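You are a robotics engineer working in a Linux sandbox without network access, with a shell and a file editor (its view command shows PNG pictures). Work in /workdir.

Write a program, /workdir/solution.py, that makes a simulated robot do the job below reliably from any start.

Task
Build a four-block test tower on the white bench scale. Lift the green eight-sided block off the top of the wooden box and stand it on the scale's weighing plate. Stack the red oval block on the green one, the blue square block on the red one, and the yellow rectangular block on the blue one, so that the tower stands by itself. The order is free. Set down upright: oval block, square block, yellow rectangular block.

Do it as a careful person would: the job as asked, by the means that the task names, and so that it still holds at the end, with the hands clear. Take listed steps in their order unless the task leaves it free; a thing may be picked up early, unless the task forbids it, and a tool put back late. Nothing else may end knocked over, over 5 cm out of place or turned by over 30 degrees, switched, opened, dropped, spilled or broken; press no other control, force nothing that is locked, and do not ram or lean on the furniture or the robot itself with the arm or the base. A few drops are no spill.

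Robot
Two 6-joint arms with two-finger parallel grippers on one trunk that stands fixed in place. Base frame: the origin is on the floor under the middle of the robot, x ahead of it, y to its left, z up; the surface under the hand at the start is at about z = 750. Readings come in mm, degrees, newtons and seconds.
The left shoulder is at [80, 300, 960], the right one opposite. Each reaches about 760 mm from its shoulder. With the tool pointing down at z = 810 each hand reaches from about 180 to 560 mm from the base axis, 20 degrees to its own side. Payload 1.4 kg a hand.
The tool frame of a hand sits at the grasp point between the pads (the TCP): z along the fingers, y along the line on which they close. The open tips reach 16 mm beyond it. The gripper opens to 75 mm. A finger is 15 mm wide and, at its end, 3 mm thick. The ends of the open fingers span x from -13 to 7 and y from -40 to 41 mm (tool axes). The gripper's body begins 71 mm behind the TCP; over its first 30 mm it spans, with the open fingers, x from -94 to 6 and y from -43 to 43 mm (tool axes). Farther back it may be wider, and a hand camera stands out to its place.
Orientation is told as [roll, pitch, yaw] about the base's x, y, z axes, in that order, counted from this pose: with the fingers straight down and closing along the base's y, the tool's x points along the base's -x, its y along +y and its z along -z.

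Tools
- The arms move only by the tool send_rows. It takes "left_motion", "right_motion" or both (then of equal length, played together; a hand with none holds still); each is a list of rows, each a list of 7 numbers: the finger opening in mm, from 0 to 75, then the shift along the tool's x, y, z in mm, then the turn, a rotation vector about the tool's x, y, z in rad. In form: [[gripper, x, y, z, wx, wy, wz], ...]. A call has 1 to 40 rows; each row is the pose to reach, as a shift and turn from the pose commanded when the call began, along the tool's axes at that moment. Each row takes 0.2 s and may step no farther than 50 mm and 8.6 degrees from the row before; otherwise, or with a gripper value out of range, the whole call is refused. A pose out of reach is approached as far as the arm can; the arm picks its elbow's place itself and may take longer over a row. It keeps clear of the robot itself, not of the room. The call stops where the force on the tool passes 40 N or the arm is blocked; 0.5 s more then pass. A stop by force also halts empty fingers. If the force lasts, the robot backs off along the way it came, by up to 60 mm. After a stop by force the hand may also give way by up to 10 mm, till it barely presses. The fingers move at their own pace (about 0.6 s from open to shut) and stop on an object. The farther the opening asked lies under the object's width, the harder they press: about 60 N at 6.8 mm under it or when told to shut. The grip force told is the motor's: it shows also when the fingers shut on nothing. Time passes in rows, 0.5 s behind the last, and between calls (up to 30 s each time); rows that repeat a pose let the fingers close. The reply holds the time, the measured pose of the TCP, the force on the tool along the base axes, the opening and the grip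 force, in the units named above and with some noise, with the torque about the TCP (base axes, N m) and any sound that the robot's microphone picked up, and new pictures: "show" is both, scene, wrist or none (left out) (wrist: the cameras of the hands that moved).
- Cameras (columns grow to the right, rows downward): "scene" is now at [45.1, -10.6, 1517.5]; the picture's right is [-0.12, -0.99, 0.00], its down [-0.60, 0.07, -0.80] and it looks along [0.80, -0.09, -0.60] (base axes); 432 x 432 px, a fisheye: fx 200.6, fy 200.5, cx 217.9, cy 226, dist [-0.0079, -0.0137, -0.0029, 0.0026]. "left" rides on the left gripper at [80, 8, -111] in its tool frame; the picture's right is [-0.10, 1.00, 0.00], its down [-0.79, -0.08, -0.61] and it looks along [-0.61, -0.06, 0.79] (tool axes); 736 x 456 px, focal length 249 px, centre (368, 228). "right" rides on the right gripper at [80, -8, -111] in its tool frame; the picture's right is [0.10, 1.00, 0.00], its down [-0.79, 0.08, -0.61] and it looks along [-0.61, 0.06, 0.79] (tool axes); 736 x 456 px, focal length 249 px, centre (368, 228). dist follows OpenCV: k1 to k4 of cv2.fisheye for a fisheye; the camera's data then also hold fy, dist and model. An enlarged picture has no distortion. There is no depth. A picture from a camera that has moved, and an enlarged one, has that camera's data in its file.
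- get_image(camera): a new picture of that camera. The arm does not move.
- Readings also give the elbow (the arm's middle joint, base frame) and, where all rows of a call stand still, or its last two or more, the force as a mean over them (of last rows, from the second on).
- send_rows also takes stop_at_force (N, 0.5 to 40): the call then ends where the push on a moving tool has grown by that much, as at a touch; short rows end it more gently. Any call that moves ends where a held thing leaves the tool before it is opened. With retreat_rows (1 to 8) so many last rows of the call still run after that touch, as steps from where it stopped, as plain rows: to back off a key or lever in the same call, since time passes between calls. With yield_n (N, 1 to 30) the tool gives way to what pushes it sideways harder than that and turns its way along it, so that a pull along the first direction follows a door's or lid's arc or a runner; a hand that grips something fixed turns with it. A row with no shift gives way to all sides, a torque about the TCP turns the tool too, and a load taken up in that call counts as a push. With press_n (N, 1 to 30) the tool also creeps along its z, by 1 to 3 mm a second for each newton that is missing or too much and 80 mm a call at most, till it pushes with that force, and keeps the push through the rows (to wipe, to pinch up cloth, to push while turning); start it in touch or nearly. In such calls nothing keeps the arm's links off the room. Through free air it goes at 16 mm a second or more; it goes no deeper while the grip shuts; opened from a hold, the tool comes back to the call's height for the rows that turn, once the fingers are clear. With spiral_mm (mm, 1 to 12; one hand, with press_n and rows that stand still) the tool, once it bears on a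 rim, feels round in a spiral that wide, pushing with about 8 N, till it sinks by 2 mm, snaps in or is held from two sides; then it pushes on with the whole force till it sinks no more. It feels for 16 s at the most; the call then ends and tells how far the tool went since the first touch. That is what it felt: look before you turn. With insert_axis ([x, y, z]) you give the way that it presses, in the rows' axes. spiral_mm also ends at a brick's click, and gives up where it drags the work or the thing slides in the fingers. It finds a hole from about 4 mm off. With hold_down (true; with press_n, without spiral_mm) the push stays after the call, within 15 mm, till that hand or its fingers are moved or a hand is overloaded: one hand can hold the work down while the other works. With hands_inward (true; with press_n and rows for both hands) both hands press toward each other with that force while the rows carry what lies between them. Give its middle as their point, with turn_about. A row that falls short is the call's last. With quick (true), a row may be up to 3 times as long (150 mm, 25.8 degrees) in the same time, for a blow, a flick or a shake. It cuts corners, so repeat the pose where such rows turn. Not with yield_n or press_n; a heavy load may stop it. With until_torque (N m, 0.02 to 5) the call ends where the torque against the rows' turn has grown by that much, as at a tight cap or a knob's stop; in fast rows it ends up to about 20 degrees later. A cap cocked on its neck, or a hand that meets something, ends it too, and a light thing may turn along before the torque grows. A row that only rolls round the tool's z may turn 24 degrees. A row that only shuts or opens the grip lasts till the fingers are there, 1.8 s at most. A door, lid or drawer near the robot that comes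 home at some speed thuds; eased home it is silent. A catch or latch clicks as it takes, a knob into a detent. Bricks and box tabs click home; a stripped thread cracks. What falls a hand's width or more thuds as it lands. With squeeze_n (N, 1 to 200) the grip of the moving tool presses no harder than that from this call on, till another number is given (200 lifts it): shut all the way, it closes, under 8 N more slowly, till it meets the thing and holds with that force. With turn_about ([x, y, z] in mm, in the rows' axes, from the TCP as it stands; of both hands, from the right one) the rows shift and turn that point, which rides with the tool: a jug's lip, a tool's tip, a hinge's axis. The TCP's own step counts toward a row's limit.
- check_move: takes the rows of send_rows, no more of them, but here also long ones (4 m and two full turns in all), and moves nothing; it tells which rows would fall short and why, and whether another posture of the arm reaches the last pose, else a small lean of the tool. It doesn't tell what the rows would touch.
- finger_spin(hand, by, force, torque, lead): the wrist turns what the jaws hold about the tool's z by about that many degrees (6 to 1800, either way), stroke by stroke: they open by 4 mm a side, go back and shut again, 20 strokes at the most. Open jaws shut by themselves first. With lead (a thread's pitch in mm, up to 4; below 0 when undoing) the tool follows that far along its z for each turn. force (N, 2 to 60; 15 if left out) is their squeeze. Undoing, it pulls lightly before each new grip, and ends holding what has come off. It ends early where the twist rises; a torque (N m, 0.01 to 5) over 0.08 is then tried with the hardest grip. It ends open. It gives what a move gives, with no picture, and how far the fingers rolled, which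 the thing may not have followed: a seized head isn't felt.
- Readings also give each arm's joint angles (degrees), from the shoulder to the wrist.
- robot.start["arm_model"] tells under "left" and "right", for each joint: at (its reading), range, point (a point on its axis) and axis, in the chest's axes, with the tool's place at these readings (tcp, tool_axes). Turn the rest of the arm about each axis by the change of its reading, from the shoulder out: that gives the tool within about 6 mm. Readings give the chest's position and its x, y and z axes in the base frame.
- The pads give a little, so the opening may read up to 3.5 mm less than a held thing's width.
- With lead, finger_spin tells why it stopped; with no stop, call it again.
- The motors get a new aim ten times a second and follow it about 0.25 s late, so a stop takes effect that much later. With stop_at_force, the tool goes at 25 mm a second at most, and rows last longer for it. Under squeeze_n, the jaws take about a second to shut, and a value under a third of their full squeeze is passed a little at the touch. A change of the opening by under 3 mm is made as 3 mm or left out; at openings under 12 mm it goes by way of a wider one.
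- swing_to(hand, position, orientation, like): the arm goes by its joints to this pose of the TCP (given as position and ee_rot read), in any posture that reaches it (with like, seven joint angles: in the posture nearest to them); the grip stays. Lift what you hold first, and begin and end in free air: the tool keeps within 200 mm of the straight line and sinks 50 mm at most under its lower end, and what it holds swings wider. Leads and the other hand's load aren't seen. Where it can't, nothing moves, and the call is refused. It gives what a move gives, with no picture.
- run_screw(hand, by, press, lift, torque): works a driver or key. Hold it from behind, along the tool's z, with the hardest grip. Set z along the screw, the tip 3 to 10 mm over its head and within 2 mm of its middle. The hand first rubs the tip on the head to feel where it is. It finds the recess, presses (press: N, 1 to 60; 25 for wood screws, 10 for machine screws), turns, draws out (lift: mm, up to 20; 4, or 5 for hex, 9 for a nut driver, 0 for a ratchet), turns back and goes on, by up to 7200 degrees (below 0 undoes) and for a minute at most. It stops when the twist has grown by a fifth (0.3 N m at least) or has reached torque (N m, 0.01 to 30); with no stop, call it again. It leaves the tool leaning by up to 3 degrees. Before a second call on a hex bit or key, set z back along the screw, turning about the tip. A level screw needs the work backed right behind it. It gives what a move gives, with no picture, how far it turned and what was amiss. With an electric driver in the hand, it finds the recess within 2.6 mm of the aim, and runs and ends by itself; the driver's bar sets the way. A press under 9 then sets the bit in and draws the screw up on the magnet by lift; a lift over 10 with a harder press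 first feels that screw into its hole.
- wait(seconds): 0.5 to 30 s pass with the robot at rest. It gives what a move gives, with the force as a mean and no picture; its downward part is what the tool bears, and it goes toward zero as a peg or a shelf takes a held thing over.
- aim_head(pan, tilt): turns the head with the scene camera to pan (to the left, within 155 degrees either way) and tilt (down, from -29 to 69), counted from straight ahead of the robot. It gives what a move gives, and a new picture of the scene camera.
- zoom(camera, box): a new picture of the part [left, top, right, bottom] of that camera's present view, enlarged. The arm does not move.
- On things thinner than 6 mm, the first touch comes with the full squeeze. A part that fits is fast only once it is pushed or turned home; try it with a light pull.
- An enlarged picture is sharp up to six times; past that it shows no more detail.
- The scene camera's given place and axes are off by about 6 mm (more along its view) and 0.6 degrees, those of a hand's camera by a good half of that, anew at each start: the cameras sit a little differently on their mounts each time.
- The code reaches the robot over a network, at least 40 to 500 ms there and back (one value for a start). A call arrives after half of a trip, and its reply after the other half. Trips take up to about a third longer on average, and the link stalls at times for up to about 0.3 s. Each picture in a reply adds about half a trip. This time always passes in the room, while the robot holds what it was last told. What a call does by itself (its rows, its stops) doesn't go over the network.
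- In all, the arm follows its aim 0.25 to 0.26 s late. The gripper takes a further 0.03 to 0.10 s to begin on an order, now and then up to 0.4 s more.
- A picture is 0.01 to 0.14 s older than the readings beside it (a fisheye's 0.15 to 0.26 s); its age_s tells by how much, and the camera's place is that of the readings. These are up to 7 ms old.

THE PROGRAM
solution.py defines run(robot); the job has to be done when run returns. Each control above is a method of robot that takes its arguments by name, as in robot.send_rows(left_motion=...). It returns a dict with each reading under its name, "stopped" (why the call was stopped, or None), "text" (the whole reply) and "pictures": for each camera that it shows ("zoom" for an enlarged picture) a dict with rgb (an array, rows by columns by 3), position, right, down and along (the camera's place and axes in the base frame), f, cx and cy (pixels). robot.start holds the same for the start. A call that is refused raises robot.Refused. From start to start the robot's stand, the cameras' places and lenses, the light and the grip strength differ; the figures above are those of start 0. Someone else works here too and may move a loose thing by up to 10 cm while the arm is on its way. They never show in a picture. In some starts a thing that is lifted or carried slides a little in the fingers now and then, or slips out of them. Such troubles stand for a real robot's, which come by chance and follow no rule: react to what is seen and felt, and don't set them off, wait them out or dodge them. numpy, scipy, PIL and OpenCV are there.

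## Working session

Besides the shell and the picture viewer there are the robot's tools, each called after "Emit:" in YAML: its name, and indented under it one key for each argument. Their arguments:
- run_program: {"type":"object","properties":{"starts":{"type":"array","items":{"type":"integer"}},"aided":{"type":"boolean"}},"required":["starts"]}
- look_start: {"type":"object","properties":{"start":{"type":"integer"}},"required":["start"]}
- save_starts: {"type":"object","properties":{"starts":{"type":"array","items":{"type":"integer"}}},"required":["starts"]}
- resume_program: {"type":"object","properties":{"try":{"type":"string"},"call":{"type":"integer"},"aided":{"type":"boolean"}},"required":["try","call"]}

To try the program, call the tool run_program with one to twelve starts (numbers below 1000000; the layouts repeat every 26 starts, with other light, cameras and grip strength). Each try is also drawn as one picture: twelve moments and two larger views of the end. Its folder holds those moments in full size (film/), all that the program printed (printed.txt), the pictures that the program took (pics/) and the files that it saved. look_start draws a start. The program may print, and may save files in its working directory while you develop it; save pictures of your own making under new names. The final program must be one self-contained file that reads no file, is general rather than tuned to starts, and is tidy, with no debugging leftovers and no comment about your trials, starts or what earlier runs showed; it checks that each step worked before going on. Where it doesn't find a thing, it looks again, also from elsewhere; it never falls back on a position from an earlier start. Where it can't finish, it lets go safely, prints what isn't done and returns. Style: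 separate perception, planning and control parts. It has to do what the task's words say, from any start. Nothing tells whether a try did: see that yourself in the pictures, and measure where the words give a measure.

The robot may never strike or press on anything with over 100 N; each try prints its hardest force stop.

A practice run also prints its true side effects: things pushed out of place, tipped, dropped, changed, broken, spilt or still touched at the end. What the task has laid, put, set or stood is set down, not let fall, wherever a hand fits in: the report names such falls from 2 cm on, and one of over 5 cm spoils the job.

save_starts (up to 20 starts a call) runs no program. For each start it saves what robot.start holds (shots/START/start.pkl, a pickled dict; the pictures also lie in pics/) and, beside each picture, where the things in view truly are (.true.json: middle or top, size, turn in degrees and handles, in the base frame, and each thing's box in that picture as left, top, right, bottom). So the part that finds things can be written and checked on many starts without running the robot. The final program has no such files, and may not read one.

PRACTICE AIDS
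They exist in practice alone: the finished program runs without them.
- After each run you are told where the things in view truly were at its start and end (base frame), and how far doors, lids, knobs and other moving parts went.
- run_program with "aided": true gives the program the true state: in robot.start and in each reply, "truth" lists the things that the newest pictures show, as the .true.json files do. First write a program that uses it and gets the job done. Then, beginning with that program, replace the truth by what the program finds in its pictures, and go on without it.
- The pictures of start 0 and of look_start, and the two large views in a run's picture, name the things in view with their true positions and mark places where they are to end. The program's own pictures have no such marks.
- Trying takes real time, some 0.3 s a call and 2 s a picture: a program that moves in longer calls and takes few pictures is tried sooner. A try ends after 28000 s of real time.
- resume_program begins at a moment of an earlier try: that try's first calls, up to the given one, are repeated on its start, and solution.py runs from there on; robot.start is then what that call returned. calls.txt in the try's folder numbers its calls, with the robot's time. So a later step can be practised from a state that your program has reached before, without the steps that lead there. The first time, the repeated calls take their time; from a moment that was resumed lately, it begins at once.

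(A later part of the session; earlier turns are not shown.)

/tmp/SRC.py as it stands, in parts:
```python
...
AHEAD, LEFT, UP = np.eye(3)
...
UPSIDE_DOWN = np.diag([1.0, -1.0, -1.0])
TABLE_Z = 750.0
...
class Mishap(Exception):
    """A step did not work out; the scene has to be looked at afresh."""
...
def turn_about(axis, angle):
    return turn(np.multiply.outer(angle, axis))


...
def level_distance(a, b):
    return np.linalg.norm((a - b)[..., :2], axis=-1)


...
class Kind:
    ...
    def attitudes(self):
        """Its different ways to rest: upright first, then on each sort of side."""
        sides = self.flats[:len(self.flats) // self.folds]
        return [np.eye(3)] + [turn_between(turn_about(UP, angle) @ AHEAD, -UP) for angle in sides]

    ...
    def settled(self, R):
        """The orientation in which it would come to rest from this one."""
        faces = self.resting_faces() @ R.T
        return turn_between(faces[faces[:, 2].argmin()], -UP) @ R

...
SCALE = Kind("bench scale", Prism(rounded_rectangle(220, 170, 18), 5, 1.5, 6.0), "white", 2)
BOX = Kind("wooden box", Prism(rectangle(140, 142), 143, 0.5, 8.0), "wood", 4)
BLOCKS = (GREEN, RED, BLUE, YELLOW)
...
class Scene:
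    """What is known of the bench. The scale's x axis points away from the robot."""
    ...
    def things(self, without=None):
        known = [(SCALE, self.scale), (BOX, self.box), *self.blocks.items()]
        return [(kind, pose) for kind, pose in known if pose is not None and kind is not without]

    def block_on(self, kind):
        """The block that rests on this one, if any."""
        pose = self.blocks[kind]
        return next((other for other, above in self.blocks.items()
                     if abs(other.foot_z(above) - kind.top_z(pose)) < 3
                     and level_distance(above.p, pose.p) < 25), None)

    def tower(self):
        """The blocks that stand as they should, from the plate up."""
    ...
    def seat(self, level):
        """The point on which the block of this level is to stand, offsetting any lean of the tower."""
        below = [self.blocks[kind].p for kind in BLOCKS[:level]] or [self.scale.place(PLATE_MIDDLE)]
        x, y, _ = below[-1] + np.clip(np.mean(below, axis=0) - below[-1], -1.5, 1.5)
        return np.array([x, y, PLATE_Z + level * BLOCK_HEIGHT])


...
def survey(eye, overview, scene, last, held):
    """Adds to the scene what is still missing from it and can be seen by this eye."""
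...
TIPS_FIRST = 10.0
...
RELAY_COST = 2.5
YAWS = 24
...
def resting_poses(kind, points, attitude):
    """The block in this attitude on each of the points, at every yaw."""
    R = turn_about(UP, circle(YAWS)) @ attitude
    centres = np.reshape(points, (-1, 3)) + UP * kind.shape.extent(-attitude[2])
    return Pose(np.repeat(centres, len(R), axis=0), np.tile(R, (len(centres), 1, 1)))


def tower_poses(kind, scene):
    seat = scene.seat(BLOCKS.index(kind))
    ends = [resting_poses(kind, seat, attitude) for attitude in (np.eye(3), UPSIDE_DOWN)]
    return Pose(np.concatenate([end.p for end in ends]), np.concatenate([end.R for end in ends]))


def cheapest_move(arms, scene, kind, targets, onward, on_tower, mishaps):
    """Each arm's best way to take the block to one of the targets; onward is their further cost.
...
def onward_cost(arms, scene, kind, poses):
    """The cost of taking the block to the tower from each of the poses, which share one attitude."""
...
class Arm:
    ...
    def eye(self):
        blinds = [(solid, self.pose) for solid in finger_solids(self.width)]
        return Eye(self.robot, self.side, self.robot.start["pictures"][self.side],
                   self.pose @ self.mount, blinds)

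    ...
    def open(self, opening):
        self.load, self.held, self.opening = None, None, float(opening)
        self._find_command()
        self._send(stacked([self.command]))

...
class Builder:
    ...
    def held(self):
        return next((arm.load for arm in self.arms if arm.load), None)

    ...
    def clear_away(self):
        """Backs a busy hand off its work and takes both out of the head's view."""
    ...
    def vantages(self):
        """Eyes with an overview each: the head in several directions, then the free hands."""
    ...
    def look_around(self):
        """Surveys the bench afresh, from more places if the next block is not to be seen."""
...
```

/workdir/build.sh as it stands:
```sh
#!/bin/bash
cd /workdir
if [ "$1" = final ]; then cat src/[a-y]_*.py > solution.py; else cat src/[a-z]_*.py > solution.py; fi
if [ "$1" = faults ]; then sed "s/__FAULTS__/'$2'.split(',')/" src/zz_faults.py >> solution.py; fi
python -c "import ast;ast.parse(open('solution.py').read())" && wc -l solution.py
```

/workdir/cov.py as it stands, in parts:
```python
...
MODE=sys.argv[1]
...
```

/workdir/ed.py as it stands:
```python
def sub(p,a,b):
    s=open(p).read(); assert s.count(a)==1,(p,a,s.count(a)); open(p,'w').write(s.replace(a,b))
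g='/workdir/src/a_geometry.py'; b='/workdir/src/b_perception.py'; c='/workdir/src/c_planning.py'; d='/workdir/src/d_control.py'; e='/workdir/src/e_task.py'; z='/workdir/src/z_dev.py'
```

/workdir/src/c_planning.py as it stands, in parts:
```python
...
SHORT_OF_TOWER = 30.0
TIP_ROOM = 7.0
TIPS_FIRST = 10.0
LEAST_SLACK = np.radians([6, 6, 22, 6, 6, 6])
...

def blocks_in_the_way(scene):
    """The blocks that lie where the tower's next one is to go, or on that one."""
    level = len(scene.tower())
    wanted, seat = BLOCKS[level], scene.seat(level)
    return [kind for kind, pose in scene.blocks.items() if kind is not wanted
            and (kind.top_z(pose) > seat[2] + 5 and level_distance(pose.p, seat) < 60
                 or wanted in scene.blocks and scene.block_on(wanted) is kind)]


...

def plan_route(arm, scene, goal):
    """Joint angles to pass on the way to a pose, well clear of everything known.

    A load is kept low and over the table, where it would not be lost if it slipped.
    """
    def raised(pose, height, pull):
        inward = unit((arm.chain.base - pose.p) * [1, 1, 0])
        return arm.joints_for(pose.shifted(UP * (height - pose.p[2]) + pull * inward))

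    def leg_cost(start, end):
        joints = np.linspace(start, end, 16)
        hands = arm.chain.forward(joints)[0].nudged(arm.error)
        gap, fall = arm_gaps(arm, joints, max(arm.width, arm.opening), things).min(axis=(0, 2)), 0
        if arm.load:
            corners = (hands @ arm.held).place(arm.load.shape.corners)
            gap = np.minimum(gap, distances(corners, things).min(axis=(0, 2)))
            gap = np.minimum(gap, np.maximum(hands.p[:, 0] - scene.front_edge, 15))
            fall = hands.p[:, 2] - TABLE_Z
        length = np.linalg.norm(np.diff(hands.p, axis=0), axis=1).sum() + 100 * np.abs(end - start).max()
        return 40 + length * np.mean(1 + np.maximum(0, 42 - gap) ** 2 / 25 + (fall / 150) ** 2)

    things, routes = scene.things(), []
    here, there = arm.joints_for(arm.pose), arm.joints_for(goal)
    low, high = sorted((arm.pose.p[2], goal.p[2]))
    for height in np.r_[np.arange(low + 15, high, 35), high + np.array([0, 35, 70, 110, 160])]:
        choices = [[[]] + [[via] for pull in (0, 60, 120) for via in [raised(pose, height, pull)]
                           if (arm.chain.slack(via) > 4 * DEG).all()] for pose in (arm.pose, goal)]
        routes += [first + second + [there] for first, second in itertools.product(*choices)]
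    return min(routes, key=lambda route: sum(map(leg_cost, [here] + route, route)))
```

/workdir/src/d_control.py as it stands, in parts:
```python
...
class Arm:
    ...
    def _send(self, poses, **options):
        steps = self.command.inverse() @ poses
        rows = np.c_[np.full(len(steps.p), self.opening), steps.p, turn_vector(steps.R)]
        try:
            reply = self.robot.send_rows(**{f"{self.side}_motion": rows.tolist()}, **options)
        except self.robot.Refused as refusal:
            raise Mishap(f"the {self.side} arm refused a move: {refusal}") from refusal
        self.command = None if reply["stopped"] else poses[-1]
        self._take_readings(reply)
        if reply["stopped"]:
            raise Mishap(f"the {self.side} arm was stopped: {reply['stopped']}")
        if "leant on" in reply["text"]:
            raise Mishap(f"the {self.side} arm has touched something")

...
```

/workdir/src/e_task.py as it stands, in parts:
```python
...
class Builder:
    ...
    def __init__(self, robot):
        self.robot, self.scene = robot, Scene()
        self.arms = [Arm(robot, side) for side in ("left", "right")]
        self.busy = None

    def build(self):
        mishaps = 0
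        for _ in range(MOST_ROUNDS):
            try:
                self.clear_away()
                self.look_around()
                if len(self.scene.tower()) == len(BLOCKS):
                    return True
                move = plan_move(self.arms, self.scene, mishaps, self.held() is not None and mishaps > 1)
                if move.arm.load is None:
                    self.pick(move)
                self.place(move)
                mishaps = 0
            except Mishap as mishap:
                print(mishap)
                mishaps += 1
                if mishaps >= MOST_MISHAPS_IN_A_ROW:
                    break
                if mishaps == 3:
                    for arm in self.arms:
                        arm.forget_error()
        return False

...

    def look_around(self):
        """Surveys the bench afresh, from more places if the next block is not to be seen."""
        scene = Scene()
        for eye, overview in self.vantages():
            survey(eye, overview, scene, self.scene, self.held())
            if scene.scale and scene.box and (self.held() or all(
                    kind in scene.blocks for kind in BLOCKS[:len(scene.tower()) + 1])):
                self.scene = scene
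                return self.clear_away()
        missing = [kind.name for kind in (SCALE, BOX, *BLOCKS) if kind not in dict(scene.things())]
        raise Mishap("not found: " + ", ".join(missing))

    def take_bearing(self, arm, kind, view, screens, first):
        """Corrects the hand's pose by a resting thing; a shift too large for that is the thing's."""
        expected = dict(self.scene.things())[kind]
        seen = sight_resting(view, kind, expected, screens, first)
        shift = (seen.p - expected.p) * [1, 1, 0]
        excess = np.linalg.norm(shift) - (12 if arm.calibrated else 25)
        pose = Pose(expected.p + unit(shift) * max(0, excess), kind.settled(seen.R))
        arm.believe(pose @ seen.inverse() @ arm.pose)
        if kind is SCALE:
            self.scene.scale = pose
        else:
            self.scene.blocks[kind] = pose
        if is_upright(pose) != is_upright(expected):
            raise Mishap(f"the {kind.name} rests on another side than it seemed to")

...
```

```bash
cd /workdir; python - <<'E'
from ed import *
s=open(c).read()
i=s.index('def blocks_in_the_way'); j=s.index('def plan_route')
s=s[:i]+'''def best_move(arms, scene, kind, for_tower, set_aside, mishaps):
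    """The block's best move, if it has any: to the tower if that is easy, else to a handier spot on the table."""
    moves = []
    if for_tower and not set_aside:
        targets = tower_poses(kind, scene)
        moves += cheapest_move(arms, scene, kind, targets, np.zeros(len(targets.p)), True, mishaps)
    spots = scene.bare_spots[level_distance(scene.bare_spots, scene.seat(0)) > TOWER_GROUND + 15][:40]
    if all(move.cost > RELAY_COST + 1 for move in moves) and len(spots):
        pose = scene.blocks.get(kind) or next(arm.pose @ arm.held for arm in arms if arm.load)
        floor = TABLE_Z + (0 if kind in scene.blocks else TIPS_FIRST)
        for attitude in [np.eye(3), UPSIDE_DOWN] + ([kind.settled(pose.R)] if abs(pose.R[2, 2]) < 0.7 else []):
            targets = resting_poses(kind, spots * [1, 1, 0] + UP * floor, attitude)
            onward = 20 + np.hypot(targets.p[:, 0], targets.p[:, 1]) / 50
            if for_tower:
                onward = np.minimum(onward, onward_cost(arms, scene, kind, targets))
            onward += RELAY_COST + np.repeat(np.maximum(0, 75 - spots[:, 2]) / 30, YAWS) ** 2
            moves += cheapest_move(arms, scene, kind, targets, onward, False, mishaps)
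    return min((move for move in moves if np.isfinite(move.cost)), key=lambda move: move.cost, default=None)


def plan_move(arms, scene, mishaps, set_aside):
    """The next move. Strays are first cleared from around the tower, which comes down if it bars the way."""
    built = scene.tower()
    wanted = BLOCKS[len(built)]
    on_wanted = wanted in scene.blocks and scene.block_on(wanted)
    strays = [kind for kind, pose in scene.blocks.items()
              if kind is on_wanted or kind not in built and level_distance(pose.p, scene.seat(0)) < TOWER_GROUND]
    free = [kind for kind in strays + built[-1:] if not scene.block_on(kind)] if strays else [wanted]
    for kind in [arm.load for arm in arms if arm.load] or free:
        move = best_move(arms, scene, kind, kind is wanted and set(strays) <= {wanted}, set_aside, mishaps)
        if move is not None:
            return move
    raise Mishap(f"there is no free way to go on with the {wanted.name}")


'''+s[j:]
open(c,'w').write(s)
sub(c,'''TIP_ROOM = 7.0
''','''TOWER_GROUND = 125.0
TIP_ROOM = 7.0
''')
sub(c,'''    low, high = sorted((arm.pose.p[2], goal.p[2]))
    for height in np.r_[np.arange(low + 15, high, 35), high + np.array([0, 35, 70, 110, 160])]:
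''','''    low, high = sorted((arm.pose.p[2], goal.p[2]))
    for height in np.r_[np.arange(low + 15, high, 35) if arm.load else [], high + np.array([0, 35, 70, 110, 160])]:
''')
sub(e,'''        self.busy = None

    def build(self):''','''        self.busy = None
        self.setbacks = (Mishap, robot.Refused, ValueError, cv2.error)

    def build(self):''')
s=open(e).read().replace('except Mishap as mishap:','except self.setbacks as mishap:'); open(e,'w').write(s)
sub(d,'''        try:
            reply = self.robot.send_rows(**{f"{self.side}_motion": rows.tolist()}, **options)
        except self.robot.Refused as refusal:
            raise Mishap(f"the {self.side} arm refused a move: {refusal}") from refusal
''','''        reply = self.robot.send_rows(**{f"{self.side}_motion": rows.tolist()}, **options)
''')
E
cat cov.py; export OMP_NUM_THREADS=1; python t11.py > o2.txt; diff <(cut -d'|' -f1 o1.txt) <(cut -d'|' -f1 o2.txt)
```

```text
"""where can a stray block be fetched from"""
from dv import *
from multiprocessing import Pool
class FR:
    def __init__(s,st): s.start=st
def setup(s):
    st=pickle.load(open(f'shots/{s}/start.pkl','rb'));T=truths(s)
    l=pickle.load(open(f'runs/004_start{s}/log.pkl','rb'))
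    p=[e[4]['pictures']['zoom'] for e in l if e[0]=='over'][0]
    return Builder(FR(st)),T,View(p,camera_of(p))
SET={s:setup(s) for s in range(4)}
def case(n):
    rng=np.random.default_rng(n); s=n%4; b,T,ov=SET[s]; level=rng.integers(4); kind=BLOCKS[level]
    sc=Scene(T[SCALE],T[BOX],{k:right_way_up(T[k],None) for k in BLOCKS})
    for i in range(level): sc.blocks[BLOCKS[i]]=Pose(sc.seat(i)+UP*20,turn_about(UP,rng.uniform(-.5,.5)))
    home=sc.blocks.pop(kind); seat=sc.seat(level); _,fe=map_bare_table(ov,sc)
    while True:
        if MODE=='drop':
            via=np.array([fe+60,seat[1]+160,0]) if level else (home.p+seat)/2
            t=rng.random()*2; c=home.p+(via-home.p)*t if t<1 else via+(seat-via)*(t-1)
            p=c+rng.normal(0,35,3); att=kind.attitudes(); R=turn_about(UP,rng.uniform(0,6.28))@att[rng.integers(len(att))]
        else:
            w=rng.uniform(0,6.28); p=home.p+rng.uniform(20,100)*np.array([np.cos(w),np.sin(w),0]); R=turn_about(UP,rng.uniform(-.6,.6))@home.R
        floor=sc.box.p[2]+71.5 if BOX.covers(sc.box,p,-8) else PLATE_Z if SCALE.covers(sc.scale,p,-8) else TABLE_Z
        if MODE!='drop' and abs(floor-kind.foot_z(home))>5: continue
        pose=kind.resting(p,floor,R)
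        others=[(k,q) for k,q in sc.things() if k.top_z(q)>floor+1]
        pts=pose.place(kind.shape.corners*[1,1,1]); pts[:,2]=floor+16
        if p[0]>fe+10 and (not others or distances(pts,others)[1:].min()>1): break
    sc.blocks[kind]=right_way_up(pose,None)
    for a in b.arms: a.load=None
    steps=[]
    for i in range(5):
        sc.bare_spots,sc.front_edge=map_bare_table(ov,sc)
        for mish in range(3):
            try: m=plan_move(b.arms,sc,mish,False); break
            except Mishap: m=None
        if m is None: break
        sc.blocks[m.kind]=m.target; steps.append(round(float(m.cost),1))
        if len(sc.tower())>level: break
    return s,level,pose.p,is_upright(pose),len(sc.tower())>level,steps,(m is not None and abs(m.target.R[2,2]-1)<.1),pose.R
MODE=sys.argv[1]
if __name__=='__main__':
    t=time.time()
    with Pool(int(__import__('os').cpu_count())) as P: R=P.map(case,range(int(sys.argv[2])) if sys.argv[2].isdigit() else eval(sys.argv[2]),1)
    print('ok %.3f'%np.mean([r[4] for r in R]),'flipped %.3f'%np.mean([r[4] and not r[6] for r in R]),'steps',np.bincount([len(r[5]) for r in R if r[4]]),'%.0fs'%(time.time()-t))
    N=range(int(sys.argv[2])) if sys.argv[2].isdigit() else eval(sys.argv[2]); print('failed',[n for n,r in zip(N,R) if not r[4]])
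    ims=[]
    for s in range(4):
        im=np.full((450,700,3),255,np.uint8); T=SET[s][1]; px=lambda p:(int(350-p[1]),int(750-p[0]))
        for k in (SCALE,BOX): cv2.polylines(im,[cv2.convexHull(np.array([px(p) for p in T[k].place(k.shape.corners)]))],True,(0,0,0))
        for r in R:
            if r[0]==s:
                col=[(0,160,0),(0,0,255),(255,0,0),(0,200,230)][r[1]]
                if r[4]: cv2.circle(im,px(r[2]),2,col,-1)
                else: cv2.circle(im,px(r[2]),7,col,2 if r[3] else -1); cv2.putText(im,str(len(r[5])),px(r[2]+[0,-8,0]),0,.4,(0,0,0))
        ims.append(im)
    tile(ims,2,'o.png')
1,25d0
< 0  green right T 1.3 [590.  43. 917.] hd   45 lean  50 -> [ 585. -155.  792.] hd   60 lean  50 w 33 
< 0    red  left r 4.1 [546. 250. 776.] hd   -0 lean  30 -> [457.  73. 776.] hd   30 lean  30 w 31 
< 0    red right T 0.4 [457.  73. 776.] hd   30 lean  30 -> [ 585. -151.  834.] hd   15 lean  30 w 31 
< 0   blue right r 5.9 [426.  10. 774.] hd    0 lean  20 -> [ 499. -329.  774.] hd   75 lean  20 w 28 
< 0   blue right T 2.7 [ 499. -330.  776.] hd -105 lean -25 -> [ 577. -153.  873.] hd   15 lean  65 w 28 
< 0 yellow  left r 3.8 [447. 200. 776.] hd   -0 lean  25 -> [457.  74. 776.] hd   15 lean  25 w 24 
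< 0 yellow right T 0.4 [457.  74. 776.] hd   15 lean  30 -> [ 585. -151.  914.] hd   15 lean  30 w 24 
< 1  green right T 0.6 [541.  44. 918.] hd   45 lean  40 -> [ 534. -151.  793.] hd   15 lean  40 w 33 
< 1    red  left r 3.8 [497. 250. 776.] hd   -0 lean  25 -> [397.  99. 776.] hd   15 lean  25 w 31 
< 1    red right T 0.7 [397.  99. 776.] hd   15 lean  25 -> [ 535. -151.  834.] hd   15 lean  25 w 31 
< 1   blue right r 6.1 [376.  10. 774.] hd    0 lean  20 -> [ 499. -329.  774.] hd   75 lean  20 w 28 
< 1   blue right T 2.8 [ 499. -330.  776.] hd -105 lean -25 -> [ 530. -158.  873.] hd   45 lean  65 w 28 
< 1 yellow right T 2.8 [400. 196. 775.] hd   90 lean  40 -> [ 534. -151.  913.] hd   15 lean  40 w 38 
< 2  green right T 0.3 [541. -56. 919.] hd   45 lean  35 -> [ 534. -250.  794.] hd   -0 lean  35 w 33 
< 2    red  left r 3.2 [497. 150. 776.] hd   -0 lean  25 -> [397.  -1. 776.] hd   15 lean  25 w 31 
< 2    red right T 0.2 [397.  -1. 776.] hd   15 lean  25 -> [ 535. -250.  834.] hd   -0 lean  25 w 31 
< 2   blue right r 6.5 [374. -90. 774.] hd    0 lean  30 -> [395.   3. 774.] hd  -30 lean  30 w 28 
< 2   blue right T 3.2 [394.   3. 776.] hd  150 lean -30 -> [ 528. -244.  875.] hd  -30 lean  60 w 28 
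< 2 yellow right T 0.7 [397. 100. 776.] hd   -0 lean  25 -> [ 535. -250.  914.] hd   -0 lean  25 w 24 
< 3  green right T 0.4 [541.  -6. 919.] hd   45 lean  35 -> [ 534. -201.  794.] hd   15 lean  35 w 33 
< 3    red  left r 3.1 [497. 200. 776.] hd   -0 lean  25 -> [397.  49. 776.] hd   15 lean  25 w 31 
< 3    red right T 0.2 [397.  49. 776.] hd   15 lean  25 -> [ 535. -201.  834.] hd   15 lean  25 w 31 
< 3   blue  left r 5.9 [374. -40. 774.] hd    0 lean  30 -> [395.  53. 774.] hd  -30 lean  30 w 28 
< 3   blue right T 3.0 [394.  53. 776.] hd  150 lean -30 -> [ 527. -197.  875.] hd  -15 lean  60 w 28 
< 3 yellow right T 1.5 [396. 150. 775.] hd   -0 lean  40 -> [ 534. -201.  913.] hd   15 lean  40 w 24 Traceback (most recent call last):
  File "/workdir/t11.py", line 10, in <module>
    b=Builder(FR(st));sc=b.scene=Scene(T[SCALE],T[BOX],{k:right_way_up(T[k],None) for k in BLOCKS})
  File "/tmp/SRC.py", line 1306, in __init__
    self.setbacks = (Mishap, robot.Refused, ValueError, cv2.error)
                             ^^^^^^^^^^^^^
AttributeError: 'FR' object has no attribute 'Refused'
```

```bash
cd /workdir; sed -i 's/^class FR:$/class FR:\n    Refused=KeyError/' t11.py cov.py; export OMP_NUM_THREADS=1; python t11.py > o2.txt; diff <(cut -d'|' -f1 o1.txt) <(cut -d'|' -f1 o2.txt); for f in runs/00[789]_*/log.txt runs/01[02]_*/log.txt; do grep "   seen" $f | grep -v -E "(green.*red.*blue.*yellow)" | awk -v f=$f '{n=0; if(/green/)n++; if(/red/)n++; if(/blue/)n++; if(/yellow/)n++; if(n<4) print f, substr($0,1,10), n}'; done; nproc
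```

```text
runs/008_start2002/log.txt  44  52.9  3
runs/008_start600006/log.txt 166 241.3  3
runs/008_start600006/log.txt 175 254.9  3
runs/010_start201/log.txt 216 343.2  3
runs/012_start217/log.txt 214 402.6  3
1
```

```bash
cd /workdir; for x in "008_start2002 44" "008_start600006 166" "010_start201 216" "012_start217 214"; do set -- $x; echo == $1; grep -E "^ *$2 " runs/$1/log.txt | cut -c1-330; grep -E "PRINT" runs/$1/log.txt | cut -c1-120; done
```

```text
== 008_start2002
 44  52.9 SURVEY scene wo94/100 wh94/100 re85/90 re40/42 bl66/72 bl95/62 ye84/61 ye83/62 ye43/50
 44  52.9    seen white [ 556.7 -149.4  765.5]; wood [604.8  93.1 821.5]; red [533.7 250.1 770. ]; blue [416.2  10.  764. ] lying; yellow [435.4 200.7 770. ] tower 0
 44  52.9    true green [437.0, -364.0, 883.0] y-141.0 t25; red [550.0, 250.0, 770.0] y-90.0 t0; blue [430.0, 10.0, 764.0] y-90.0 t90; yellow [450.0, 200.0, 770.0] y-90.0 t0; white [570.0, -150.0, 759.0] y-90.0 t0; wood [618.0, 92.0, 821.0] y-74.0 t0
 44  52.9 PLAN green right tower 1.6 held -> [ 571. -154.  791.] hd 60 lean 52 err [-17.8   4.5  -6.9   0.7   3.   -0. ]
 36  43.4 PRINT the green eight-sided block did not come to stand in its place
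243 338.6 PRINT The tower stands: green, red, blue and yellow on the scale.
== 008_start600006
166 241.3 SURVEY scene wo96/100 wh93/99 re^90/86 gr^79/60 ye83/63 ye81/63 ye44/48
166 241.3    seen white [ 563.1 -140.7  765.5]; wood [613.6 100.1 821.5]; red [ 584.2 -144.1  828. ]; green [ 582.9 -144.5  788. ]; yellow [445.7 208.9 770. ] tower 2
166 241.3    true green [590.0, -154.0, 788.0] y-73.0 t0; red [591.0, -153.0, 828.0] y-76.0 t0; blue [428.0, -369.0, 870.0] y81.0 t42; yellow [450.0, 200.0, 770.0] y-90.0 t0; white [570.0, -150.0, 759.0] y-90.0 t0; wood [618.0, 92.0, 821.0] y-74.0 t0
166 241.3 PLAN blue right tower 1.2 held -> [ 568. -149.  875.] hd 15 lean 65 err [-5.6 12.6 -2.9 -3.4 -0.3 -0. ]
160 234.4 PRINT the red oval block is not where it was expected
169 247.9 PRINT the red oval block is not where it was expected
287 425.0 PRINT The tower stands: green, red, blue and yellow on the scale.
== 010_start201
216 343.2 SURVEY scene wo96/100 wh97/70 re^88/97 gr^86/52 ye77/71 ye72/71 ye46/27
216 343.2    seen white [ 510.1 -195.1  765.5]; wood [560.3  45.4 821.5]; red [ 534. -195.  828.]; green [ 531.7 -194.7  788. ]; yellow [391.3 153.7 770. ] tower 2
216 343.2    true green [541.0, -199.0, 788.0] y-121.0 t0; red [543.0, -199.0, 828.0] y-77.0 t0; blue [417.0, -384.0, 869.0] y78.0 t52; yellow [400.0, 150.0, 770.0] y-90.0 t0; white [520.0, -200.0, 759.0] y-90.0 t0; wood [568.0, 42.0, 821.0] y-74.0 t0
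216 343.2 PLAN blue right tower 1.7 held -> [ 526. -202.  872.] hd 45 lean 70 err [ 4.7 21.4 -1.5  3.3 -2.6  0. ]
 59  89.2 PRINT FAULT slide red [-2.5  0.  -5.7] 14
111 163.4 PRINT FAULT moved blue [47.6 14.9  0. ]
115 176.8 PRINT the blue square block is not where it was expected
153 236.8 PRINT FAULT moved blue [-17.7 -18.9   0. ]
166 265.1 PRINT FAULT slide blue [-2.5 -0.  -5.6] 15
209 333.2 PRINT the right hand does not get to its place
246 394.4 PRINT FAULT drop yellow [396. 157. 797.]
247 399.1 PRINT the yellow rectangular block has slipped from the fingers
295 475.6 PRINT The tower stands: green, red, blue and yellow on the scale.
== 012_start217
214 402.6 SURVEY scene wo93/100 wh97/99 re^85/91 gr^91/47 ye82/71 ye83/73 ye54/58
214 402.6    seen white [ 522.3 -145.   765.5]; wood [574.3  96.  821.5]; red [ 545.1 -143.7  828. ]; green [ 544.5 -144.1  788. ]; yellow [405.4 205.2 770. ] tower 2
214 402.6    true green [541.0, -148.0, 788.0] y-81.0 t0; red [542.0, -148.0, 828.0] y-126.0 t0; blue [430.0, -361.0, 859.0] y71.0 t45; yellow [400.0, 200.0, 770.0] y-90.0 t0; white [520.0, -150.0, 759.0] y-90.0 t0; wood [568.0, 92.0, 821.0] y-74.0 t0
214 402.6 PLAN blue right relay 5.7 held -> [408.  34. 782.] hd 45 lean 52 err [0. 0. 0. 0. 0. 0.]
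106 190.3 PRINT the fingers did not close on the blue square block
154 286.7 PRINT the fingers did not close on the blue square block
171 323.6 PRINT the fingers did not close on the blue square block
206 390.6 PRINT the red oval block is not where it was expected
300 561.7 PRINT The tower stands: green, red, blue and yellow on the scale.
```

```bash
cd /workdir; python - <<'E'
from ed import *
s=open(e).read()
i=s.index('    def look_around'); j=s.index('    def take_bearing')
s=s[:i]+'''    def look_around(self):
        """Surveys the bench afresh, from more places as long as something is not to be seen."""
        scene, missing = Scene(), [kind for kind in (SCALE, BOX, *BLOCKS) if kind is not self.held()]
        for eye, overview in self.vantages():
            survey(eye, overview, scene, self.scene, self.held())
            missing = [kind for kind in missing if kind not in dict(scene.things())]
            if not missing:
                break
        if scene.scale and scene.box:
            self.scene = scene
        self.clear_away()
        if self.scene is not scene or not self.held() and set(missing) & set(BLOCKS[:len(scene.tower()) + 1]):
            raise Mishap("not found: " + ", ".join(kind.name for kind in missing))

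'''+s[j:]
open(e,'w').write(s)
s=open('cov.py').read().replace('for i in range(5):','for i in range(14):'); open('cov.py','w').write(s)
E
export OMP_NUM_THREADS=1; timeout 560 python cov.py drop 120
```

```text
ok 0.992 flipped 0.000 steps [ 0 62 56  0  1] 211s
failed [60]
```

```bash
cd /workdir; python - <<'E'
from ed import *
sub('cov.py',"        if MODE=='drop':\n","""        if MODE=='near':
            w=rng.uniform(0,6.28); p=seat+rng.uniform(40,130)*np.array([np.cos(w),np.sin(w),0]); att=kind.attitudes(); R=turn_about(UP,rng.uniform(0,6.28))@att[rng.integers(len(att))]
        elif MODE=='drop':
""")
sub('cov.py',"if MODE!='drop' and","if MODE=='moved' and")
sub('cov.py',"level=rng.integers(4);","level=rng.integers(MODE=='near',4);")
E
export OMP_NUM_THREADS=1; timeout 570 python cov.py near 100
```

```text
ok 0.980 flipped 0.000 steps [ 0 35 56  0  1  4  1  0  0  1] 155s
failed [35, 60]
```

View /workdir/o.png

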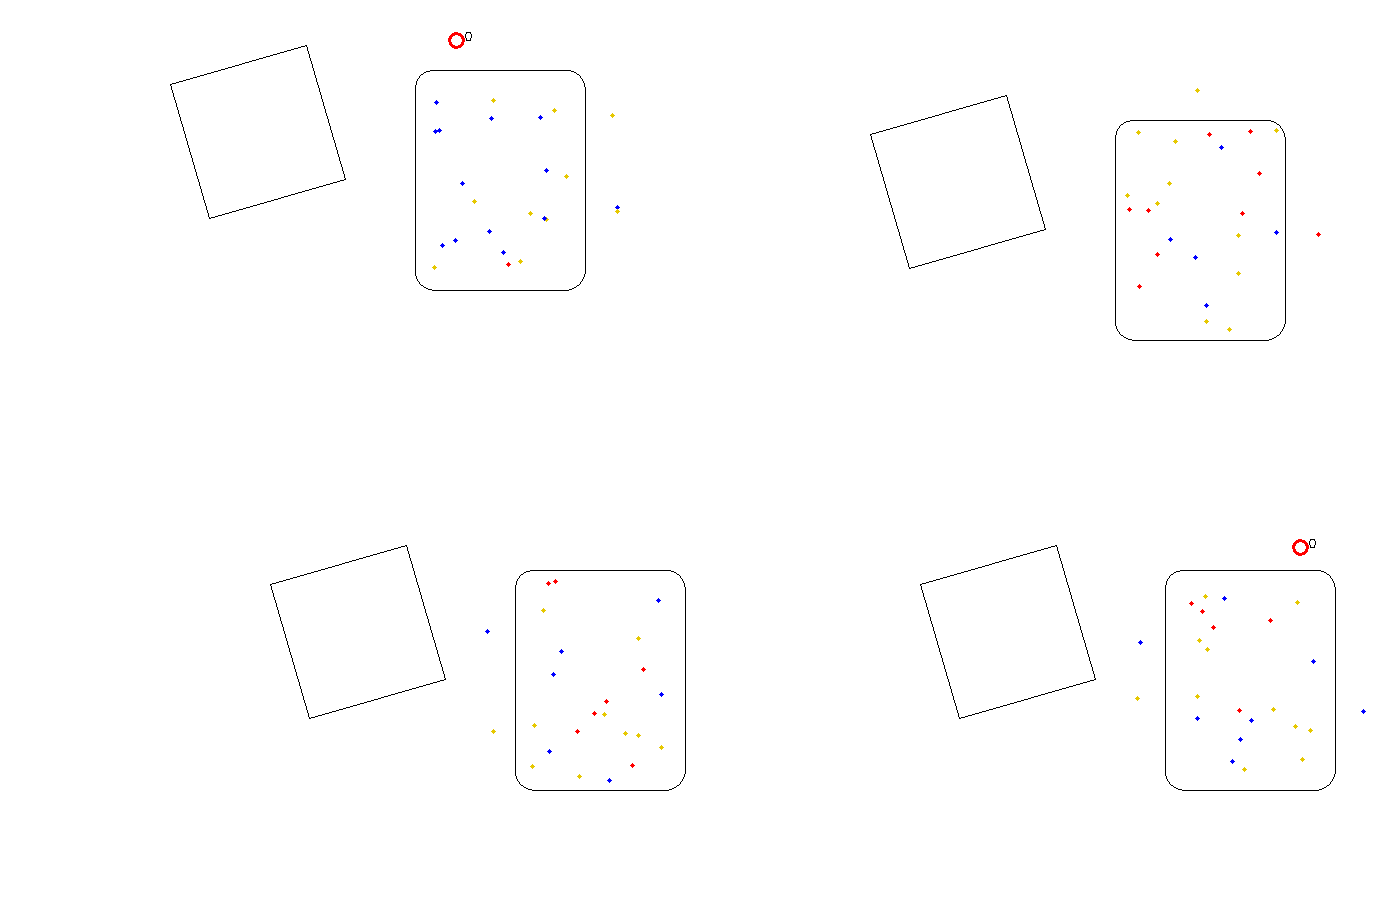

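```bash
cd /workdir; grep FAULTS runs/013_*/log.txt | cut -c1-120; ./build.sh faults carry,late
```

```text
runs/013_start211/log.txt:  0   0.0 FAULTS {('late', 5), ('carry', 7)}
runs/013_start212/log.txt:  0   0.0 FAULTS {('late', 5), ('carry', 7)}
runs/013_start214/log.txt:  0   0.0 FAULTS {('carry', 3), ('late', 4)}
runs/013_start220/log.txt:  0   0.0 FAULTS {('late', 2), ('carry', 5)}
runs/013_start221/log.txt:  0   0.0 FAULTS {('late', 3), ('carry', 6)}
runs/013_start222/log.txt:  0   0.0 FAULTS {('late', 7), ('carry', 7)}
runs/013_start223/log.txt:  0   0.0 FAULTS {('carry', 5), ('late', 7)}
runs/013_start224/log.txt:  0   0.0 FAULTS {('carry', 7), ('late', 2)}
1670 solution.py
```

Emit:
run_program:
  starts: [214,220,221,223]
  aided: true

```text
start 214: the program ran to its end; ended at 510 s after 329 calls; force stops 0; side effects: none; picture: runs/014_start214/film.png
truly, at the start (base frame, mm): octagon block middle [544.0, -53.0, 913.0], turned -90.0 degrees; bench scale pan top [538.0, -250.0, 768.0], turned -90.0 degrees; oval block middle [500.0, 150.0, 770.0], turned -90.0 degrees; square block middle [380.0, -90.0, 764.0], turned -90.0 degrees; rectangle block middle [400.0, 100.0, 770.0], turned -90.0 degrees; bench scale tare button middle [434.0, -305.0, 769.0], slid to -0.0 (shut 0.0, open 2.0); bench scale middle [520.0, -250.0, 759.0], turned -90.0 degrees; diamond block middle [537.0, -61.0, 819.0], turned -40.0 degrees; sliding lid middle [552.0, 51.0, 829.0], slid to -0.0 (shut 0.0, open 120.0); network plug middle [672.0, 347.0, 776.0], turned -100.0 degrees; parallelogram block middle [535.0, -49.0, 779.0], turned -70.0 degrees; round power plug middle [668.0, 371.0, 771.0], turned -100.0 degrees; clover block middle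 [530.0, -12.0, 814.0], turned -4.0 degrees; star block middle [581.0, -47.0, 779.0], turned -59.0 degrees; shape sorter box middle [568.0, -8.0, 821.0], turned -74.0 degrees; hexagon block middle [525.0, -8.0, 776.0], turned -70.0 degrees
truly, at the end (base frame, mm): octagon block middle [544.0, -249.0, 788.0], turned -131.0 degrees; bench scale pan top [538.0, -250.0, 768.0], turned -90.0 degrees; oval block middle [545.0, -247.0, 828.0], turned -103.0 degrees; square block middle [546.0, -249.0, 868.0], turned 60.0 degrees; rectangle block middle [544.0, -247.0, 908.0], turned -88.0 degrees; bench scale tare button middle [434.0, -305.0, 769.0], slid to -0.0 (shut 0.0, open 2.0); bench scale middle [520.0, -250.0, 759.0], turned -90.0 degrees; round peg middle [485.0, -690.0, 784.0], turned -90.0 degrees; square peg middle [485.0, -740.0, 784.0], turned -90.0 degrees; round power plug middle [668.0, 371.0, 771.0], turned -100.0 degrees; sorting tray middle [450.0, -750.0, 762.0], turned -90.0 degrees; network plug middle [672.0, 347.0, 776.0], turned -100.0 degrees; mobile phone middle [677.0, -495.0, 754.0], turned -94.0 degrees; hexagonal peg middle [485.0, -790.0, 784.0], turned -90.0 degrees; diamond block middle [537.0, -61.0, 819.0], turned -40.0 degrees
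truly, parts that move: bench scale tare button slides from 0 (shut) to 2 (open) mm: -0 at the start, -0 to -0 on the way, -0 at the end; sliding lid slides from 0 (shut) to 120 (open) mm: -0 at the start, -0 to -0 on the way, -0 at the end
the red oval block has slipped from the fingers
the red oval block has slipped from the fingers
the red oval block is not where it was expected
the red oval block is not where it was expected
The tower stands: green, red, blue and yellow on the scale.

start 220: the program ran to its end; ended at 423 s after 239 calls; force stops 0; side effects: none; picture: runs/014_start220/film.png
truly, at the start (base frame, mm): octagon block middle [594.0, 47.0, 913.0], turned -90.0 degrees; bench scale pan top [588.0, -150.0, 768.0], turned -90.0 degrees; oval block middle [550.0, 250.0, 770.0], turned -90.0 degrees; square block middle [430.0, 10.0, 764.0], turned -90.0 degrees; rectangle block middle [450.0, 200.0, 770.0], turned -90.0 degrees; sliding lid middle [602.0, 151.0, 829.0], slid to -0.0 (shut 0.0, open 120.0); bench scale middle [570.0, -150.0, 759.0], turned -90.0 degrees; clover block middle [580.0, 88.0, 814.0], turned -4.0 degrees; shape sorter box middle [618.0, 92.0, 821.0], turned -74.0 degrees; diamond block middle [587.0, 39.0, 819.0], turned -40.0 degrees; round peg middle [535.0, -590.0, 784.0], turned -90.0 degrees; mobile phone middle [727.0, -395.0, 754.0], turned -94.0 degrees; square peg middle [535.0, -640.0, 784.0], turned -90.0 degrees; sorting tray middle [500.0, -650.0, 762.0], turned -90.0 degrees; hexagonal peg middle [535.0, -690.0, 784.0], turned -90.0 degrees
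truly, at the end (base frame, mm): octagon block middle [589.0, -151.0, 788.0], turned -74.0 degrees; bench scale pan top [588.0, -150.0, 768.0], turned -90.0 degrees; oval block middle [592.0, -149.0, 828.0], turned -76.0 degrees; square block middle [591.0, -150.0, 868.0], turned 120.0 degrees; rectangle block middle [589.0, -150.0, 908.0], turned -75.0 degrees; bench scale tare button middle [484.0, -205.0, 769.0], slid to -0.0 (shut 0.0, open 2.0); sorting tray middle [500.0, -650.0, 762.0], turned -90.0 degrees; hexagonal peg middle [535.0, -690.0, 784.0], turned -90.0 degrees; sliding lid middle [602.0, 151.0, 829.0], slid to -0.0 (shut 0.0, open 120.0); bench scale middle [570.0, -150.0, 759.0], turned -90.0 degrees
truly, parts that move: sliding lid slides from 0 (shut) to 120 (open) mm: -0 at the start, -0 to -0 on the way, -0 at the end; bench scale tare button slides from 0 (shut) to 2 (open) mm: -0 at the start, -0 to -0 on the way, -0 at the end; controller turret turns from 0 (shut) to -50 (open) degrees: 0 at the start, 0 to 0 on the way, 0 at the end
the blue square block has slipped from the fingers
The tower stands: green, red, blue and yellow on the scale.

start 221: the program ran to its end; ended at 417 s after 243 calls; force stops 0; side effects: none; picture: runs/014_start221/film.png
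truly, at the start (base frame, mm): octagon block middle [544.0, 47.0, 913.0], turned -90.0 degrees; bench scale pan top [538.0, -150.0, 768.0], turned -90.0 degrees; oval block middle [500.0, 250.0, 770.0], turned -90.0 degrees; square block middle [380.0, 10.0, 764.0], turned -90.0 degrees; rectangle block middle [400.0, 200.0, 770.0], turned -90.0 degrees; bench scale tare button middle [434.0, -205.0, 769.0], slid to -0.0 (shut 0.0, open 2.0); sliding lid middle [552.0, 151.0, 829.0], slid to -0.0 (shut 0.0, open 120.0); bench scale middle [520.0, -150.0, 759.0], turned -90.0 degrees; clover block middle [530.0, 88.0, 814.0], turned -4.0 degrees; hexagon block middle [525.0, 92.0, 776.0], turned -70.0 degrees; shape sorter box middle [568.0, 92.0, 821.0], turned -74.0 degrees; diamond block middle [537.0, 39.0, 819.0], turned -40.0 degrees; round peg middle [485.0, -590.0, 784.0], turned -90.0 degrees; mobile phone middle [677.0, -395.0, 754.0], turned -94.0 degrees; square peg middle [485.0, -640.0, 784.0], turned -90.0 degrees; sorting tray middle [450.0, -650.0, 762.0], turned -90.0 degrees
truly, at the end (base frame, mm): octagon block middle [541.0, -150.0, 788.0], turned -133.0 degrees; bench scale pan top [538.0, -150.0, 768.0], turned -90.0 degrees; oval block middle [540.0, -151.0, 828.0], turned -74.0 degrees; square block middle [540.0, -151.0, 868.0], turned 76.0 degrees; rectangle block middle [542.0, -153.0, 908.0], turned -165.0 degrees; bench scale tare button middle [434.0, -205.0, 769.0], slid to -0.0 (shut 0.0, open 2.0); square peg middle [485.0, -640.0, 784.0], turned -90.0 degrees; sorting tray middle [450.0, -650.0, 762.0], turned -90.0 degrees; hexagonal peg middle [485.0, -690.0, 784.0], turned -90.0 degrees; sliding lid middle [552.0, 151.0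, 829.0], slid to -0.0 (shut 0.0, open 120.0); bench scale middle [520.0, -150.0, 759.0], turned -90.0 degrees; clover block middle [530.0, 88.0, 814.0], turned -4.0 degrees; hexagon block middle [525.0, 92.0, 776.0], turned -70.0 degrees; mobile phone middle [677.0, -395.0, 754.0], turned -94.0 degrees; shape sorter box middle [568.0, 92.0, 821.0], turned -74.0 degrees; diamond block middle [537.0, 39.0, 819.0], turned -40.0 degrees
truly, parts that move: bench scale tare button slides from 0 (shut) to 2 (open) mm: -0 at the start, -0 to -0 on the way, -0 at the end; sliding lid slides from 0 (shut) to 120 (open) mm: -0 at the start, -0 to -0 on the way, -0 at the end
the red oval block has slipped from the fingers
the blue square block has slipped from the fingers
The tower stands: green, red, blue and yellow on the scale.

start 223: the program ran to its end; ended at 499 s after 279 calls; force stops 0; side effects: none; picture: runs/014_start223/film.png
truly, at the start (base frame, mm): octagon block middle [544.0, -3.0, 913.0], turned -90.0 degrees; bench scale pan top [538.0, -200.0, 768.0], turned -90.0 degrees; oval block middle [500.0, 200.0, 770.0], turned -90.0 degrees; square block middle [380.0, -40.0, 764.0], turned -90.0 degrees; rectangle block middle [400.0, 150.0, 770.0], turned -90.0 degrees; bench scale tare button middle [434.0, -255.0, 769.0], slid to -0.0 (shut 0.0, open 2.0); bench scale middle [520.0, -200.0, 759.0], turned -90.0 degrees; sliding lid middle [552.0, 101.0, 829.0], slid to -0.0 (shut 0.0, open 120.0); clover block middle [530.0, 38.0, 814.0], turned -4.0 degrees; hexagon block middle [525.0, 42.0, 776.0], turned -70.0 degrees; diamond block middle [537.0, -11.0, 819.0], turned -40.0 degrees; shape sorter box middle [568.0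, 42.0, 821.0], turned -74.0 degrees; mobile phone middle [677.0, -445.0, 754.0], turned -94.0 degrees; round peg middle [485.0, -640.0, 784.0], turned -90.0 degrees; square peg middle [485.0, -690.0, 784.0], turned -90.0 degrees; sorting tray middle [450.0, -700.0, 762.0], turned -90.0 degrees
truly, at the end (base frame, mm): octagon block middle [541.0, -200.0, 788.0], turned -119.0 degrees; bench scale pan top [538.0, -200.0, 768.0], turned -90.0 degrees; oval block middle [544.0, -199.0, 828.0], turned -74.0 degrees; square block middle [541.0, -200.0, 868.0], turned 152.0 degrees; rectangle block middle [542.0, -201.0, 908.0], turned 45.0 degrees; bench scale tare button middle [434.0, -255.0, 769.0], slid to -0.0 (shut 0.0, open 2.0); round peg middle [485.0, -640.0, 784.0], turned -90.0 degrees; bench scale middle [520.0, -200.0, 759.0], turned -90.0 degrees; square peg middle [485.0, -690.0, 784.0], turned -90.0 degrees; sorting tray middle [450.0, -700.0, 762.0], turned -90.0 degrees; hexagonal peg middle [485.0, -740.0, 784.0], turned -90.0 degrees; mobile phone middle [677.0, -445.0, 754.0], turned -94.0 degrees; sliding lid middle [552.0, 101.0, 829.0], slid to -0.0 (shut 0.0, open 120.0); clover block middle [530.0, 38.0, 814.0], turned -4.0 degrees
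truly, parts that move: bench scale tare button slides from 0 (shut) to 2 (open) mm: -0 at the start, -0 to -0 on the way, -0 at the end; sliding lid slides from 0 (shut) to 120 (open) mm: -0 at the start, -0 to -0 on the way, -0 at the end
the blue square block has slipped from the fingers
the yellow rectangular block has slipped from the fingers
The tower stands: green, red, blue and yellow on the scale.
```

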